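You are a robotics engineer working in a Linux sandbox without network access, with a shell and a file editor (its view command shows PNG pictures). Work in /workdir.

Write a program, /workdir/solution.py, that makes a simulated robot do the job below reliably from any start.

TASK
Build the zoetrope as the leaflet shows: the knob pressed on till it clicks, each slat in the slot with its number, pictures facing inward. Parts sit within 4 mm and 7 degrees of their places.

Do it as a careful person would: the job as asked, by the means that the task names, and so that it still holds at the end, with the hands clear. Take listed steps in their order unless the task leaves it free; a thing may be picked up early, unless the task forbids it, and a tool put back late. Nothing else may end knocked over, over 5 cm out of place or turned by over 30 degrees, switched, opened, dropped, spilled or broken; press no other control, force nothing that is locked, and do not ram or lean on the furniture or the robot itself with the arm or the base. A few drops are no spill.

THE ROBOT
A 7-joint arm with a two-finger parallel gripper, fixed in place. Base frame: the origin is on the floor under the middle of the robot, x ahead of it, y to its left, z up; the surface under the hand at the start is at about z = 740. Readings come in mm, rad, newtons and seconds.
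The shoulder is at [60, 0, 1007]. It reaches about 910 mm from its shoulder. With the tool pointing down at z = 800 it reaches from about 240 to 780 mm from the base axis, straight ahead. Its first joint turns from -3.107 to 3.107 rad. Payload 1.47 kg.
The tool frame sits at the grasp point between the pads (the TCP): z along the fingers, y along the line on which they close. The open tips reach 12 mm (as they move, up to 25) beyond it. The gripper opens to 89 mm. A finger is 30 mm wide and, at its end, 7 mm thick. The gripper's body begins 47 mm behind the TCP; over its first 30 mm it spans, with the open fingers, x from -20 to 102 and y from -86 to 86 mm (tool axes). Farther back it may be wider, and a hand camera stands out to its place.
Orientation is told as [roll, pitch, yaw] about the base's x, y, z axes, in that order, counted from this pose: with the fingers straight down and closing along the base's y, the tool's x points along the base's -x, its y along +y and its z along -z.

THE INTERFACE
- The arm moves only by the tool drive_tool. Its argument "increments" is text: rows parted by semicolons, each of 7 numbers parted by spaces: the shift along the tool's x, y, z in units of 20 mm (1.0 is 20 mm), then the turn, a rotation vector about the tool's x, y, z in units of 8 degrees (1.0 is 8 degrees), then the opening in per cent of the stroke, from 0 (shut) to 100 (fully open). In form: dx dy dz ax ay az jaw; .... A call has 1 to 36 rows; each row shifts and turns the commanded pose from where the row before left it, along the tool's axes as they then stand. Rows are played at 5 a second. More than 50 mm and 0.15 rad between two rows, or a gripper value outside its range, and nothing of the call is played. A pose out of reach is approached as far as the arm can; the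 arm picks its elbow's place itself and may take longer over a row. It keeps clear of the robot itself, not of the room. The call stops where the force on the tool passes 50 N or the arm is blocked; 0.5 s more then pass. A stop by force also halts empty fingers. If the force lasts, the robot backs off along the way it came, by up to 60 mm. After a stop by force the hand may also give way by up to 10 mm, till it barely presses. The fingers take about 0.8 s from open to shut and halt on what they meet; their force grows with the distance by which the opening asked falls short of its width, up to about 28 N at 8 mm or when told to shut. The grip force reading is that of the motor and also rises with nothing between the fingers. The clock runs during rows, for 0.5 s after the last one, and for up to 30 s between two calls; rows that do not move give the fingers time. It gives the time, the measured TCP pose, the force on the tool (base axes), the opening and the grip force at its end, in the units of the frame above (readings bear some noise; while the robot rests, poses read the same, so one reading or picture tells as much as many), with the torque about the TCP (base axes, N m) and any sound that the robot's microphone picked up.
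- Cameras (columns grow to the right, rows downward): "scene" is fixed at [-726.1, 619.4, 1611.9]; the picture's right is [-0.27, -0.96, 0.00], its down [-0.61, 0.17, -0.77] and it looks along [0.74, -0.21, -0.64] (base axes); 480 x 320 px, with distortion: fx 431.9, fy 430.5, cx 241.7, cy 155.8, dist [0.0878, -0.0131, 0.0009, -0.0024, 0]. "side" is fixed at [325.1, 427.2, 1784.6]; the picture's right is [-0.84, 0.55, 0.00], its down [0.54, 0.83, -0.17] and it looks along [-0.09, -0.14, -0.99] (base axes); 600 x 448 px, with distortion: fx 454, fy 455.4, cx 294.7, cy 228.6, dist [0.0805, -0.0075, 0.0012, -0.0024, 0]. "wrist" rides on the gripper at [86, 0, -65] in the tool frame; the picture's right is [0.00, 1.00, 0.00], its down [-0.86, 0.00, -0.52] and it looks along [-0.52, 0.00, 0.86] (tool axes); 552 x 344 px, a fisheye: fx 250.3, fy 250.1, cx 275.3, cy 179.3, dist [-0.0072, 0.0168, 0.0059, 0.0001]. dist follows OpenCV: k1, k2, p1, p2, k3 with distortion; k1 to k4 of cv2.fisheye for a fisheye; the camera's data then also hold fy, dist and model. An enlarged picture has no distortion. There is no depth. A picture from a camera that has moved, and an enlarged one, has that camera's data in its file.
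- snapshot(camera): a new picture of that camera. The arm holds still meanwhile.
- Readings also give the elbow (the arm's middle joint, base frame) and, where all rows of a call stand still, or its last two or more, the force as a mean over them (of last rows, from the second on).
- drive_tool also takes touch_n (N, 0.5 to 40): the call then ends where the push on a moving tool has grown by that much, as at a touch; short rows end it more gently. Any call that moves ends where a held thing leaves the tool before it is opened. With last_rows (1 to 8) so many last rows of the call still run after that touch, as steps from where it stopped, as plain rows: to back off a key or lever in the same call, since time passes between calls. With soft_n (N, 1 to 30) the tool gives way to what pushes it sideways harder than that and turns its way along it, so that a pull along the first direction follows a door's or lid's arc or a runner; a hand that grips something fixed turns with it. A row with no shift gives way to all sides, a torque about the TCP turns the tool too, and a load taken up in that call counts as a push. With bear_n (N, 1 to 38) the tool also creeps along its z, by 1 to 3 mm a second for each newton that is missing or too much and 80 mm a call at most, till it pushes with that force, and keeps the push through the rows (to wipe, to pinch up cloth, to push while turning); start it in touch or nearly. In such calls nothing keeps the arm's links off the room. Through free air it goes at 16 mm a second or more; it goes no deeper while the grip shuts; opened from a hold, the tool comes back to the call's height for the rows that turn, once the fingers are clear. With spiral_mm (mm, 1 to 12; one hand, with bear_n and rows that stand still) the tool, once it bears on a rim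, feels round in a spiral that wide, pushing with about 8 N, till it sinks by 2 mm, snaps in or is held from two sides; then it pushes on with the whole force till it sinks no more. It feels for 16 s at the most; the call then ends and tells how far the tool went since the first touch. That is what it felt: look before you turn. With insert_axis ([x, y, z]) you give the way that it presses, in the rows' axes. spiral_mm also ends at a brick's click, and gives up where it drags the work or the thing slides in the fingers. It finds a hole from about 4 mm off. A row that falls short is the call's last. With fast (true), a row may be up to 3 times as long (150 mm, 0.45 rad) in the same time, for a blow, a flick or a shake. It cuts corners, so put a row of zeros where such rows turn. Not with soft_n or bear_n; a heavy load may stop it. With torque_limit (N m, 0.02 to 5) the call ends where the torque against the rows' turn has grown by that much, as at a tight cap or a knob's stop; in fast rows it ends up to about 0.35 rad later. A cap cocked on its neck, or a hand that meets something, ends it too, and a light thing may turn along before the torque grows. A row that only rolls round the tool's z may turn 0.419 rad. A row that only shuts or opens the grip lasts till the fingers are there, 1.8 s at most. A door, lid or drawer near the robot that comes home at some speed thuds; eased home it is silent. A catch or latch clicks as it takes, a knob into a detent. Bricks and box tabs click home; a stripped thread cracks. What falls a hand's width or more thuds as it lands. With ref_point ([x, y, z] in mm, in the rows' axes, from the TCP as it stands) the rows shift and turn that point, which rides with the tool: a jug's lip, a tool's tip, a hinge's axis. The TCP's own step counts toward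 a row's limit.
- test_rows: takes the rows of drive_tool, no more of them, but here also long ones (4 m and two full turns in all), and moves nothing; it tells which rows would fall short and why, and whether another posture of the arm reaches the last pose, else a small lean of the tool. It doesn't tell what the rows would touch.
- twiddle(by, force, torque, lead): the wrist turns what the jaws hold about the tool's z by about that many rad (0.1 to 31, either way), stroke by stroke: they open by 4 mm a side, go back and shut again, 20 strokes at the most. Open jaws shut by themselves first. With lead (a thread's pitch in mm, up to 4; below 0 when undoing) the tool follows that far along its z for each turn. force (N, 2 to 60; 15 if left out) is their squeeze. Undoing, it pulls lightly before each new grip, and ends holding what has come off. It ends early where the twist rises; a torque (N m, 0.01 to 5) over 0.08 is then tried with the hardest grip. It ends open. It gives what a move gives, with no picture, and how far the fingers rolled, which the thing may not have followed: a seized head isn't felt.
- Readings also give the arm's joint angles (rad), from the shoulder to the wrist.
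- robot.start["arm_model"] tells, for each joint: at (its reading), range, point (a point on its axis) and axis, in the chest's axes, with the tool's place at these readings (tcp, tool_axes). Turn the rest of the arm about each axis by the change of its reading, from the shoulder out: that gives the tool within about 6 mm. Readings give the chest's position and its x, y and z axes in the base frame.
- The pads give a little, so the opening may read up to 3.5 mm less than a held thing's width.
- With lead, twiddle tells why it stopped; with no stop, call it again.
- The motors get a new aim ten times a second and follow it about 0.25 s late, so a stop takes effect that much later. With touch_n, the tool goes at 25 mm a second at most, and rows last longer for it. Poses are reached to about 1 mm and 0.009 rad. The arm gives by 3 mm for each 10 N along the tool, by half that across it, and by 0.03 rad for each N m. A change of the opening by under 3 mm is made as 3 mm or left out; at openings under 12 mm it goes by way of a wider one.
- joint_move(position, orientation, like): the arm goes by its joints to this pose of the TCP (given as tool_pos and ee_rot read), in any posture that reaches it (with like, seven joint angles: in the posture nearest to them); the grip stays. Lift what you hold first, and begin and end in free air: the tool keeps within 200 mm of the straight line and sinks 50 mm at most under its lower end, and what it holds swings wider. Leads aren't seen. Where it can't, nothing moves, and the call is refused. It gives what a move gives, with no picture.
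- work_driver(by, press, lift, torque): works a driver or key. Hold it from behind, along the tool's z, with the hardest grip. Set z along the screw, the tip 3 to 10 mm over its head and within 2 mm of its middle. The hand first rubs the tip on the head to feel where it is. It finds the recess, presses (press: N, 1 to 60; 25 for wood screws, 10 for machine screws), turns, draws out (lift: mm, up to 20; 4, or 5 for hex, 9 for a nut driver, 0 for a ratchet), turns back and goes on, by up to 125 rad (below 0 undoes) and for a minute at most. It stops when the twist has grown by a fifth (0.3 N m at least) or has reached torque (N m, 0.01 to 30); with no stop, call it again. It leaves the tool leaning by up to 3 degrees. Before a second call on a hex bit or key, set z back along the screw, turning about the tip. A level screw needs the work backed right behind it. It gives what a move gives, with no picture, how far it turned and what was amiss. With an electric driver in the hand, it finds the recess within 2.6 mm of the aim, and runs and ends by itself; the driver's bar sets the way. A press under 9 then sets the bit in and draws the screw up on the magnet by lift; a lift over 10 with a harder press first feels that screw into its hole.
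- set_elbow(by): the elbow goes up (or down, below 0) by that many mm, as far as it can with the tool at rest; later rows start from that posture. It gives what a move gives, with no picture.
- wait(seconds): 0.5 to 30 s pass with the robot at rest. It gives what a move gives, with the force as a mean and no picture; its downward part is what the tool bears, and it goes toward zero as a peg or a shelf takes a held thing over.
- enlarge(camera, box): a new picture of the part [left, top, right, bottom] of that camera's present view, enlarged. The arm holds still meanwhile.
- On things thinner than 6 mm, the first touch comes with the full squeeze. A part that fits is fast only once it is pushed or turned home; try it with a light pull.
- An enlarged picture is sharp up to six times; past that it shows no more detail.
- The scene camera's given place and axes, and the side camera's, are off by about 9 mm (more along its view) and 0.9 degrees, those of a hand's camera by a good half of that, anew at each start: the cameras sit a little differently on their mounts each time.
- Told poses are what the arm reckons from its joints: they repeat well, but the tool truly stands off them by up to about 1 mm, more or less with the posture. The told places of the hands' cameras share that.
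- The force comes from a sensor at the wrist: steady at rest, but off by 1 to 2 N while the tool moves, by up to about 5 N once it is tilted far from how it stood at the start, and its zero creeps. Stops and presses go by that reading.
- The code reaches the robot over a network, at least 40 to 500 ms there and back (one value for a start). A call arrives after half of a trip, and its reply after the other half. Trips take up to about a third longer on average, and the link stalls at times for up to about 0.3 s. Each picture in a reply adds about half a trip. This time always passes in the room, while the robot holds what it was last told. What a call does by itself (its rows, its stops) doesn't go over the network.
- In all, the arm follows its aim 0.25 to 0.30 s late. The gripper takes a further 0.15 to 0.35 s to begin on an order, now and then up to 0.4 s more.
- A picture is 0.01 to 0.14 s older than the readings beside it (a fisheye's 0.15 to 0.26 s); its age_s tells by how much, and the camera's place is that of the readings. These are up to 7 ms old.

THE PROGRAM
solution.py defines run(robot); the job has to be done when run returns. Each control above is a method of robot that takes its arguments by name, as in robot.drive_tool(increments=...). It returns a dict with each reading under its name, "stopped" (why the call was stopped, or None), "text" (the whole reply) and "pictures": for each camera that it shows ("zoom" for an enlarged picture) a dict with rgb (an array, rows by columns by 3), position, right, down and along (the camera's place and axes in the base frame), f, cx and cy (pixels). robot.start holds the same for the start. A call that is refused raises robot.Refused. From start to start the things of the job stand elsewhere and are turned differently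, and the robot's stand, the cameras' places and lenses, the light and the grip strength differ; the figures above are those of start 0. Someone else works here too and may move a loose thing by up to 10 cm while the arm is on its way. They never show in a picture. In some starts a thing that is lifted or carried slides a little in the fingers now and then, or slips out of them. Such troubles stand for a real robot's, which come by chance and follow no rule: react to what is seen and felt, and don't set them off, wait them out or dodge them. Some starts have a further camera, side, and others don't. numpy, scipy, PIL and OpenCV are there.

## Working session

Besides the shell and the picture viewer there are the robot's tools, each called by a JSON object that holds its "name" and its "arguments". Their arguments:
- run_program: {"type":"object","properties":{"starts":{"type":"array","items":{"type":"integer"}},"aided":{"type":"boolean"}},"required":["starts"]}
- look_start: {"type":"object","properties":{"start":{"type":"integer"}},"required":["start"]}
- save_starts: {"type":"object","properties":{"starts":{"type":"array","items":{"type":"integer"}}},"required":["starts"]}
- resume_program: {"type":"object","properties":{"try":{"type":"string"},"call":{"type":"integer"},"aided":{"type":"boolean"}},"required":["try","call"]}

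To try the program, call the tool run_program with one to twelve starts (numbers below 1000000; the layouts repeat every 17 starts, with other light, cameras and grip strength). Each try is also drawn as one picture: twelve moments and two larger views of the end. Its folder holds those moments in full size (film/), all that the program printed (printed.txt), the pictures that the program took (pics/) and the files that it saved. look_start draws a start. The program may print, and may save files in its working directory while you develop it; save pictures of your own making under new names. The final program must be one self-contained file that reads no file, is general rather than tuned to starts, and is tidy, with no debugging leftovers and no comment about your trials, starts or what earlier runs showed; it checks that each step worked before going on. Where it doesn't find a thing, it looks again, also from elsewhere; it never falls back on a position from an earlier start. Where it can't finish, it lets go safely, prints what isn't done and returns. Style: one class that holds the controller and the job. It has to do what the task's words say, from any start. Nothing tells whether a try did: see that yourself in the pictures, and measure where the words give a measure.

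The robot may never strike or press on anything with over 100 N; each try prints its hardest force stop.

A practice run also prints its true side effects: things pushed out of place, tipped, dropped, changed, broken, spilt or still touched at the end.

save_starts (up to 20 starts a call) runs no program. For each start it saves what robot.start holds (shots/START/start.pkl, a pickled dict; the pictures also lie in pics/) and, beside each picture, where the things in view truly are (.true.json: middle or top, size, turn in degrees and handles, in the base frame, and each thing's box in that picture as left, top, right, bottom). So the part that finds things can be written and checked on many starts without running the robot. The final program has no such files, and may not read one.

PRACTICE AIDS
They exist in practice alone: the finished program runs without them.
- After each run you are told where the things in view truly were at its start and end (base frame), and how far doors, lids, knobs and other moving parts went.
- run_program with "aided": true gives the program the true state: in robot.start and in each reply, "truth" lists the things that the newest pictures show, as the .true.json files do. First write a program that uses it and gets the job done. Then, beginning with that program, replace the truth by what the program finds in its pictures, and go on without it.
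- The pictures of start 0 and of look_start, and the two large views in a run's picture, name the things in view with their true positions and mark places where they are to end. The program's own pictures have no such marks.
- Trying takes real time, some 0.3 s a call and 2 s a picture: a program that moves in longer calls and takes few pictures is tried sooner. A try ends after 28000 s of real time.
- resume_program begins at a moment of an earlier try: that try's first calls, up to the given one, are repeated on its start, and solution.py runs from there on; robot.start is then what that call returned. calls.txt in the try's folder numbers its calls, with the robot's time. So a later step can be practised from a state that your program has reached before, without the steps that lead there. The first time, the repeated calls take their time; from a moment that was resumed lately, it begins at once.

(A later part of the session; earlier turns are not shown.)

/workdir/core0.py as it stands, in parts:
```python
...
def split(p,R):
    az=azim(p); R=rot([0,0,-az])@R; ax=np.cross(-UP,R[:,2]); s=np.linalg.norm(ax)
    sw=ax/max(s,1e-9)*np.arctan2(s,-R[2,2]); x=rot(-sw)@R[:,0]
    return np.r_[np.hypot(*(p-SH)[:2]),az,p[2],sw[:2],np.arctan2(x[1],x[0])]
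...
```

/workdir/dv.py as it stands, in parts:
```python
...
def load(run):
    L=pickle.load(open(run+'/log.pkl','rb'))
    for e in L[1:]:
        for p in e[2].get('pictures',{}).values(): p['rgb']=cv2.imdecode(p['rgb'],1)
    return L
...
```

View /workdir/v/ev.png

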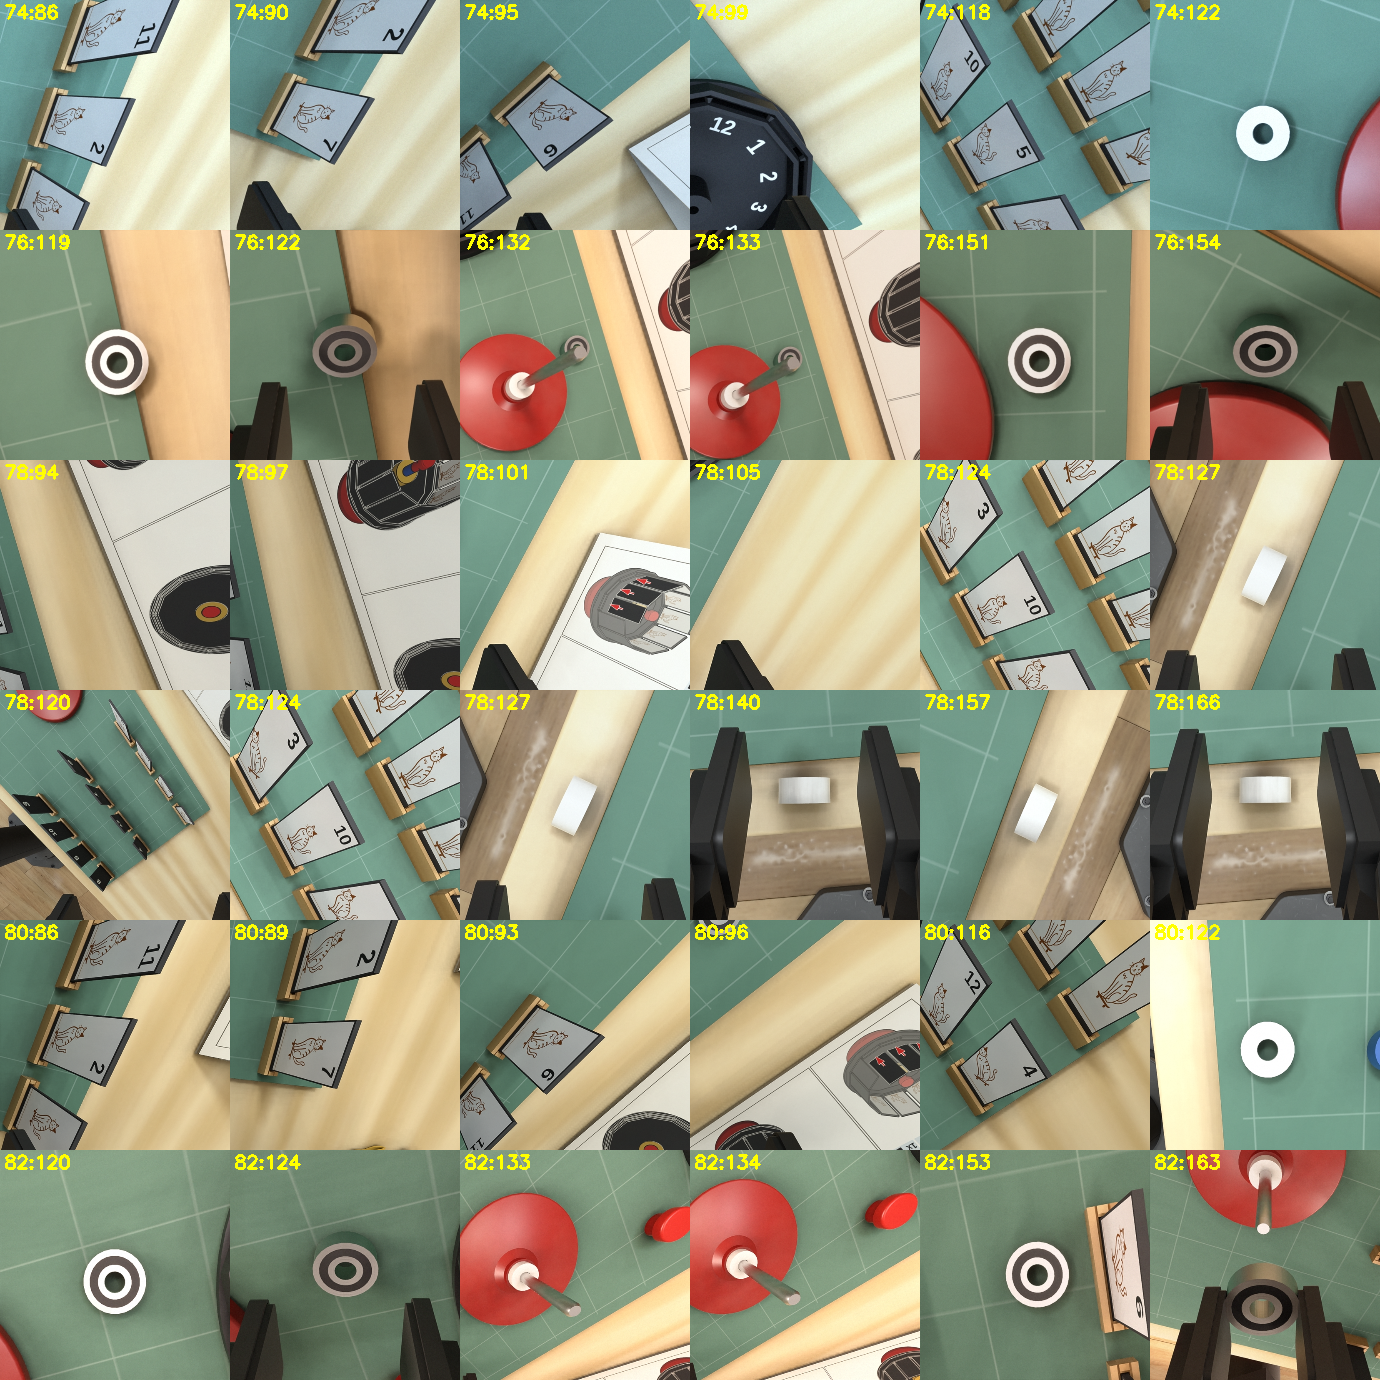

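```bash
cd /workdir && python3 - <<'EOF'
import json,glob,numpy as np,cv2
T={74:(418,489),75:(382,382),76:(491,100),77:(488,417),78:(453,453),79:(347,560),80:(491,51),81:(382,454),82:(311,524),83:(347,559)}
for s in T:
    F=sorted(glob.glob(f'runs/031_start{s}/pics/*_zoom.json')); J=[json.load(open(f)) for f in F]
    top=[i for i,j in enumerate(J) if 1070<j['position'][2]<1100 and np.hypot(*(np.array(j['position'][:2])-T[s]))<25 and i>12]
    print(s,'pictures before the slats',top[0],'in the slat phase',len(F)-top[0],'overhead',[i-top[0] for i in top])
    ims=[]
    for f in F[top[0]:]:
        im=cv2.resize(cv2.imread(f[:-4]+'png'),(128,128),interpolation=cv2.INTER_AREA); cv2.putText(im,f.split('/')[-1][:3],(2,13),0,.45,(0,255,255),1); ims.append(im)
    ims+=[np.zeros_like(ims[0])]*(-len(ims)%12)
    cv2.imwrite(f'v/sheet{s}.png',np.vstack([np.hstack(ims[i:i+12]) for i in range(0,len(ims),12)]))
    ims=[]
    for f in F[24:top[0]]:
        im=cv2.resize(cv2.imread(f[:-4]+'png'),(110,110),interpolation=cv2.INTER_AREA); cv2.putText(im,f'{s}:'+f.split('/')[-1][:3],(2,13),0,.4,(0,255,255),1); ims.append(im)
    ims+=[np.zeros_like(ims[0])]*(-len(ims)%14)
    cv2.imwrite(f'v/stack{s}.png',np.vstack([np.hstack(ims[i:i+14]) for i in range(0,len(ims),14)]))
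EOF
```

```text
74 pictures before the slats 54 in the slat phase 67 overhead [0, 5, 11, 17, 19, 24, 30, 36, 38, 43, 53, 66]
75 pictures before the slats 48 in the slat phase 92 overhead [0, 4, 10, 16, 18, 32, 51, 57, 59, 64, 76, 80, 85, 91]
76 pictures before the slats 56 in the slat phase 53 overhead [0, 13, 26, 39, 52]
77 pictures before the slats 49 in the slat phase 54 overhead [0, 13, 26, 39, 48, 53]
78 pictures before the slats 64 in the slat phase 53 overhead [0, 13, 26, 39, 52]
79 pictures before the slats 50 in the slat phase 59 overhead [0, 13, 23, 26, 32, 45, 58]
80 pictures before the slats 56 in the slat phase 55 overhead [0, 4, 14, 27, 31, 41, 54]
81 pictures before the slats 50 in the slat phase 53 overhead [0, 13, 26, 39, 52]
82 pictures before the slats 55 in the slat phase 56 overhead [0, 14, 16, 29, 42, 55]
83 pictures before the slats 50 in the slat phase 53 overhead [0, 13, 26, 39, 52]
```

View /workdir/v/sheet75.png

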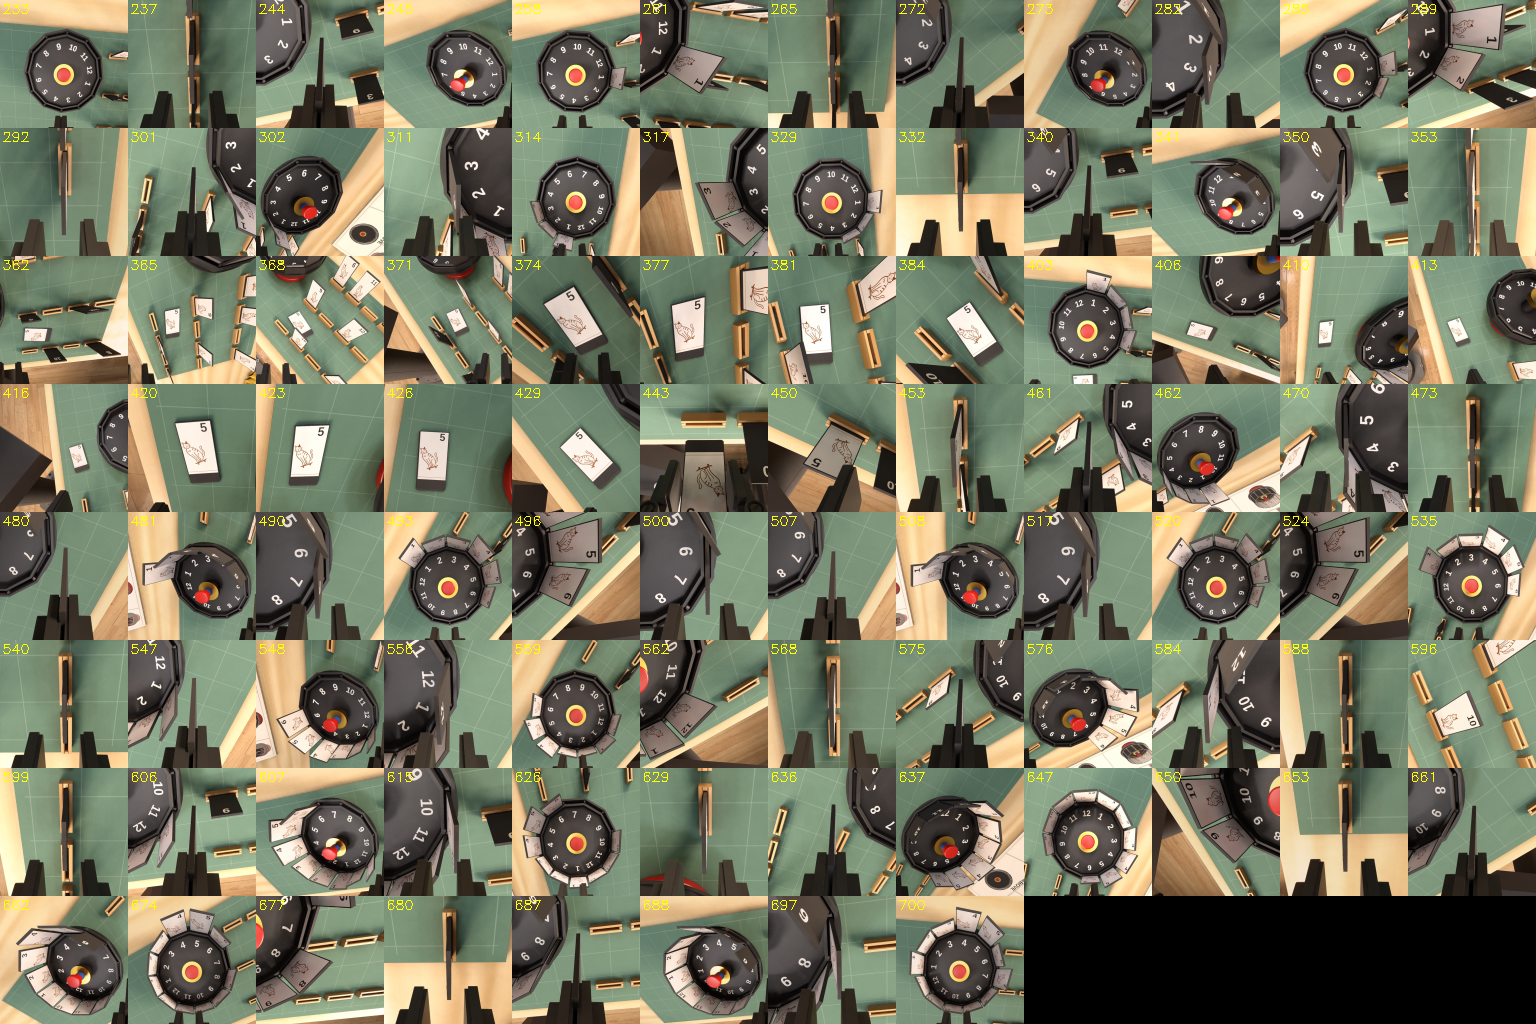

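```bash
cd /workdir && python3 - <<'EOF'
import cv2,numpy as np
r=lambda n:cv2.imread(f'v/{n}.png')
cv2.imwrite('v/a.png',cv2.resize(np.vstack([r('sheet74'),r('sheet79')]),None,fx=.9,fy=.9,interpolation=cv2.INTER_AREA))
cv2.imwrite('v/b.png',cv2.resize(np.vstack([r('sheet80'),r('sheet82')]),None,fx=.9,fy=.9,interpolation=cv2.INTER_AREA))
cv2.imwrite('v/c.png',cv2.resize(np.vstack([r(f'stack{s}') for s in (74,75,77,79,80,81,83)]),None,fx=.85,fy=.85,interpolation=cv2.INTER_AREA))
EOF
```

```text
(no output)
```

View /workdir/v/a.png

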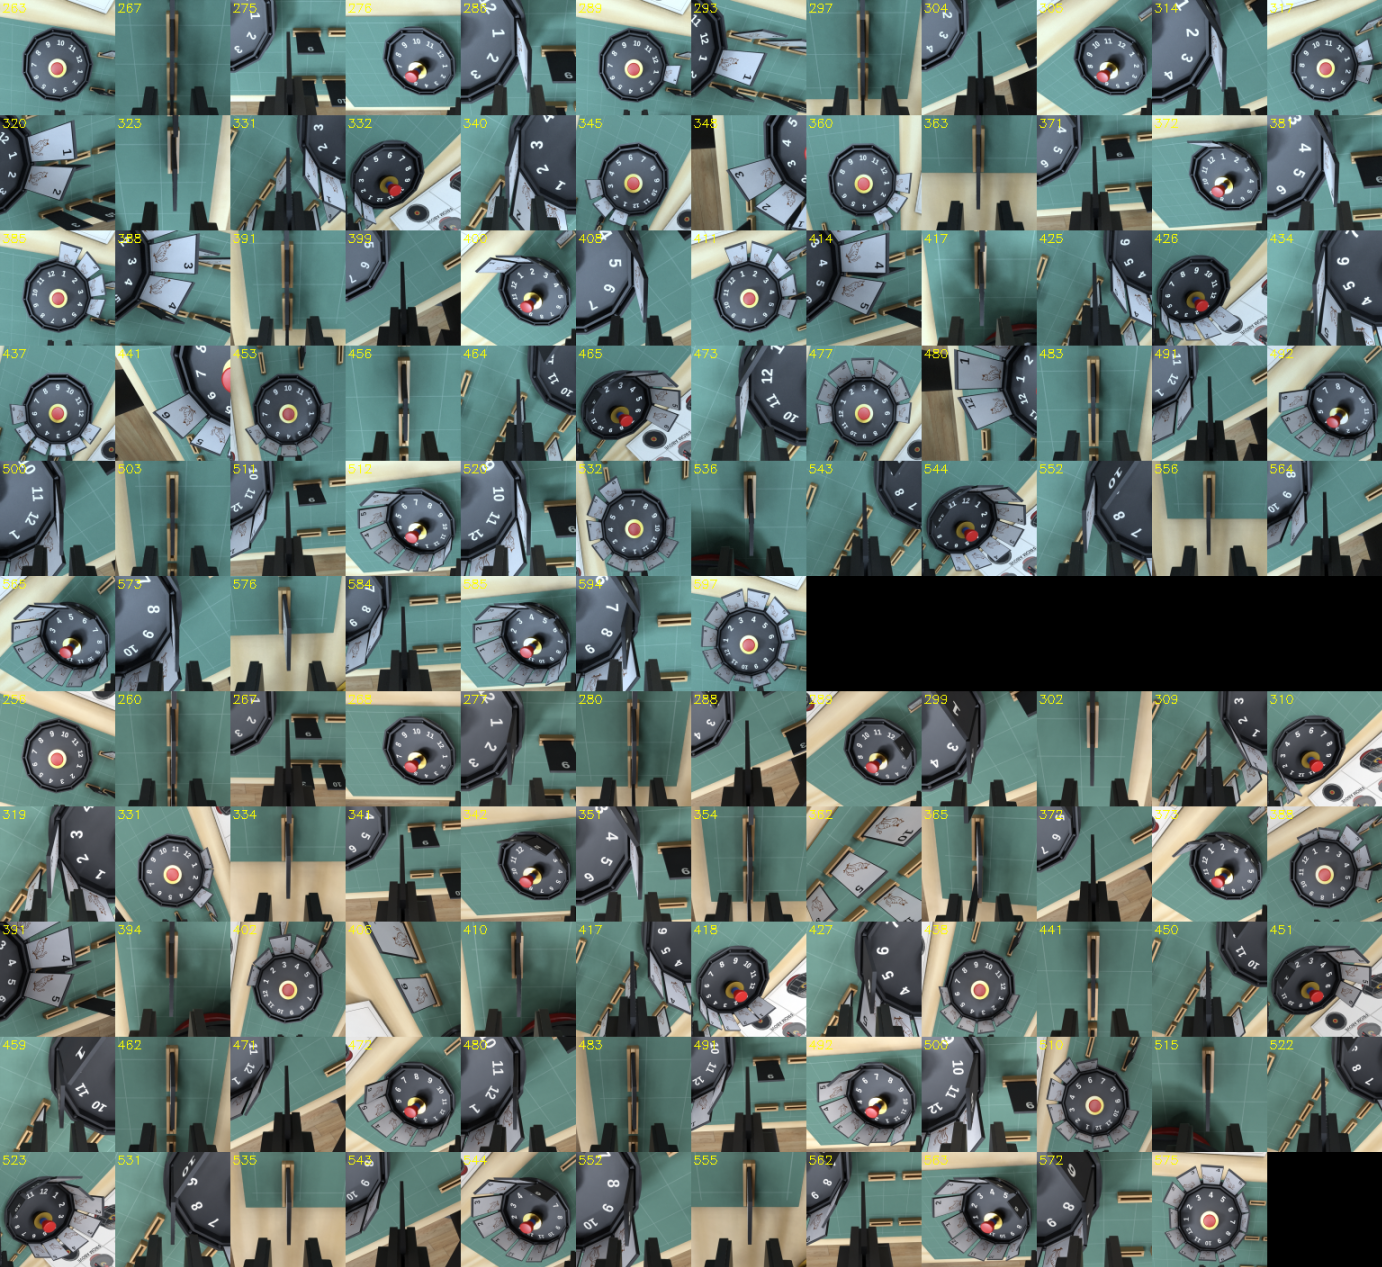

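View /workdir/v/b.png

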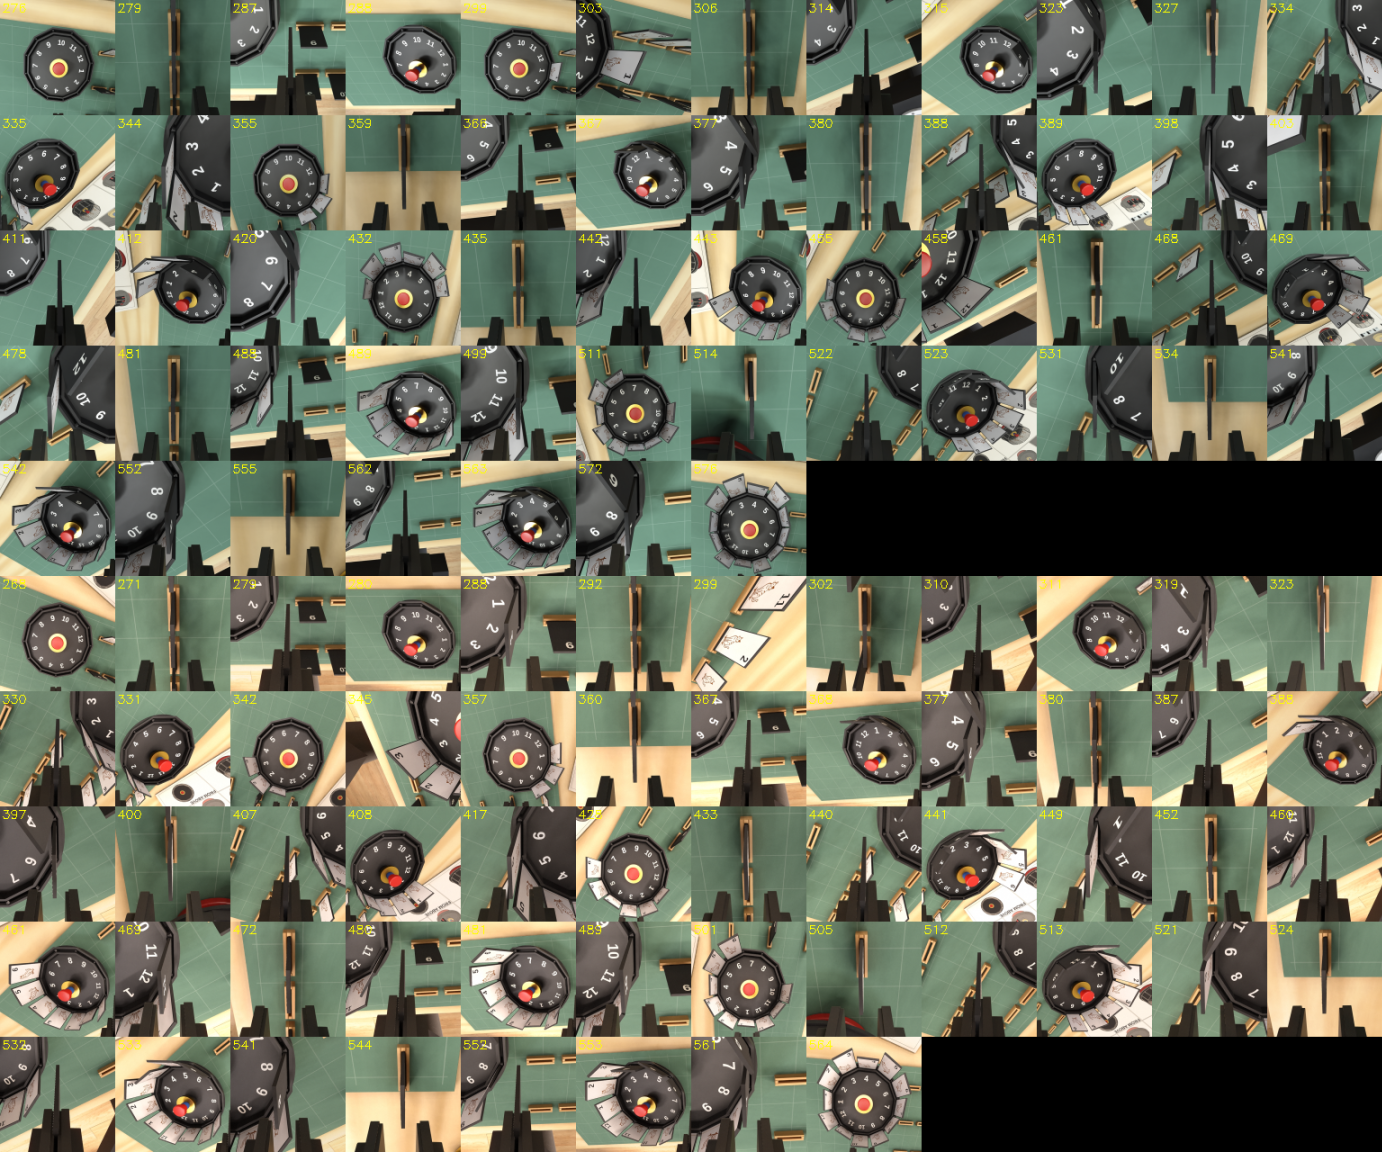

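View /workdir/v/c.png

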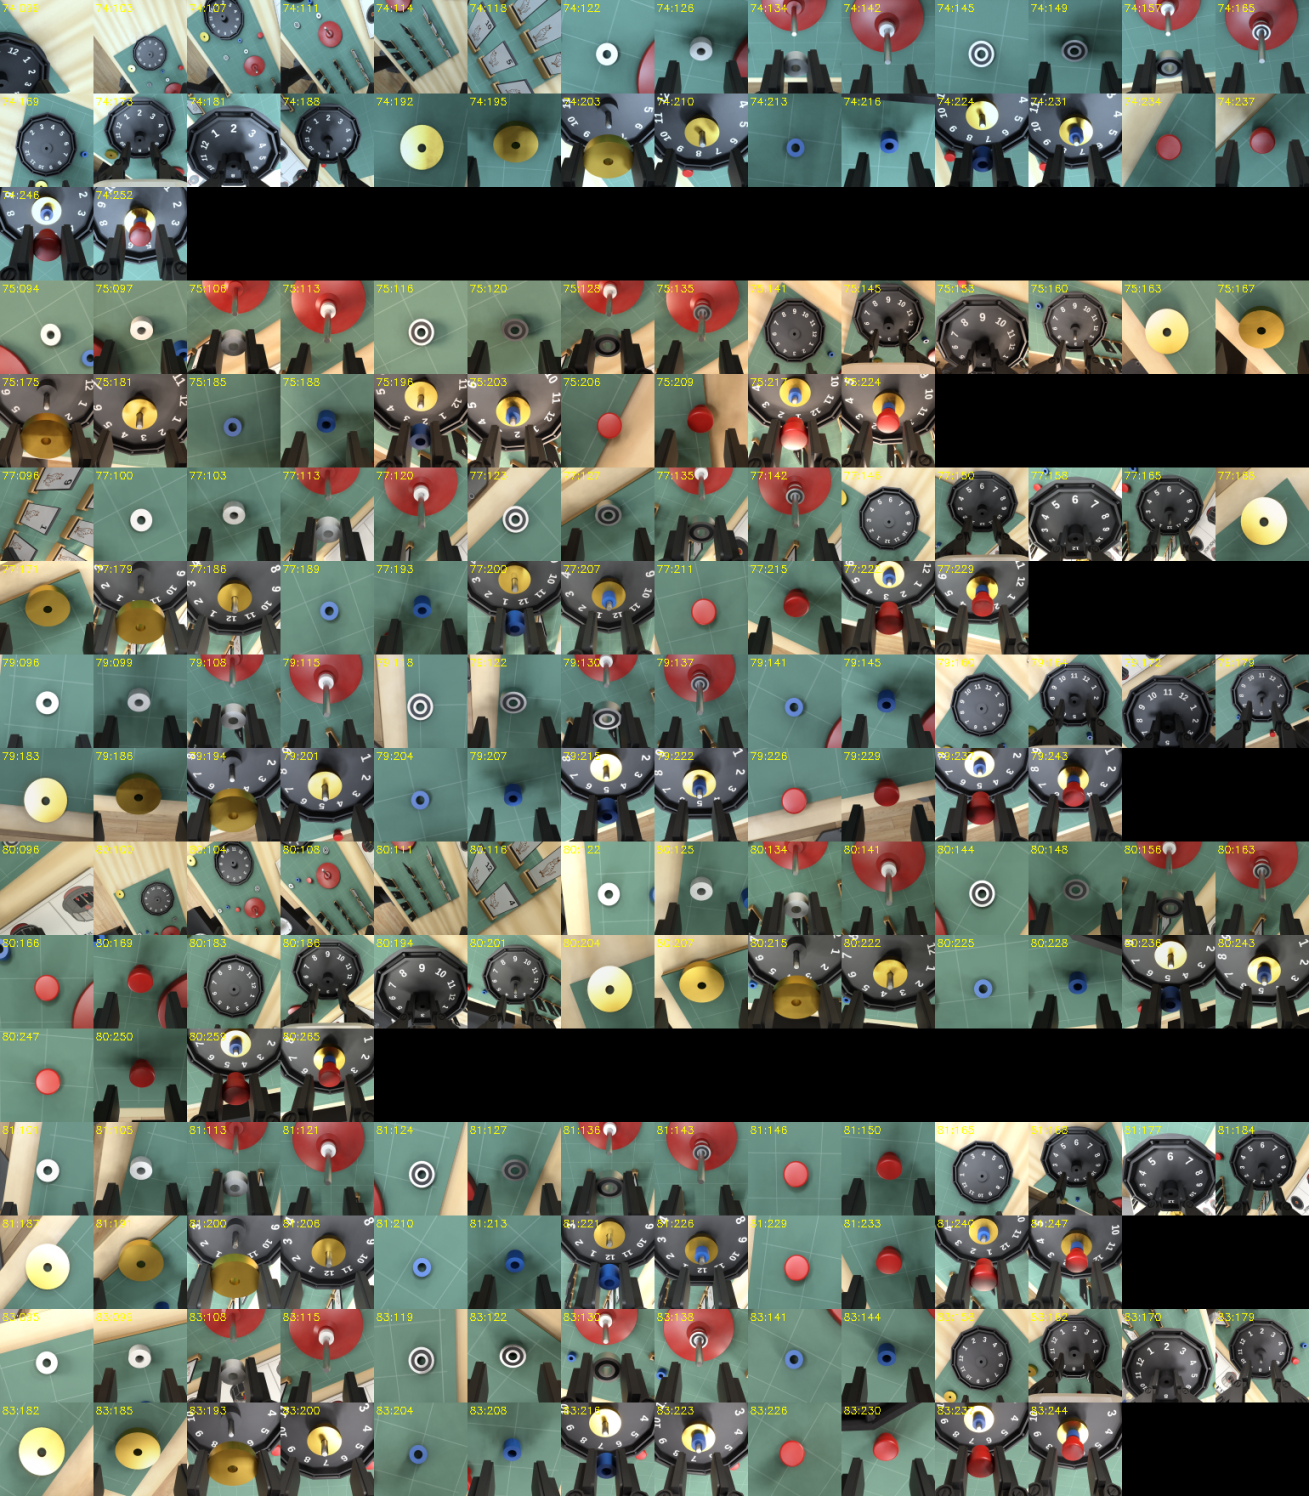

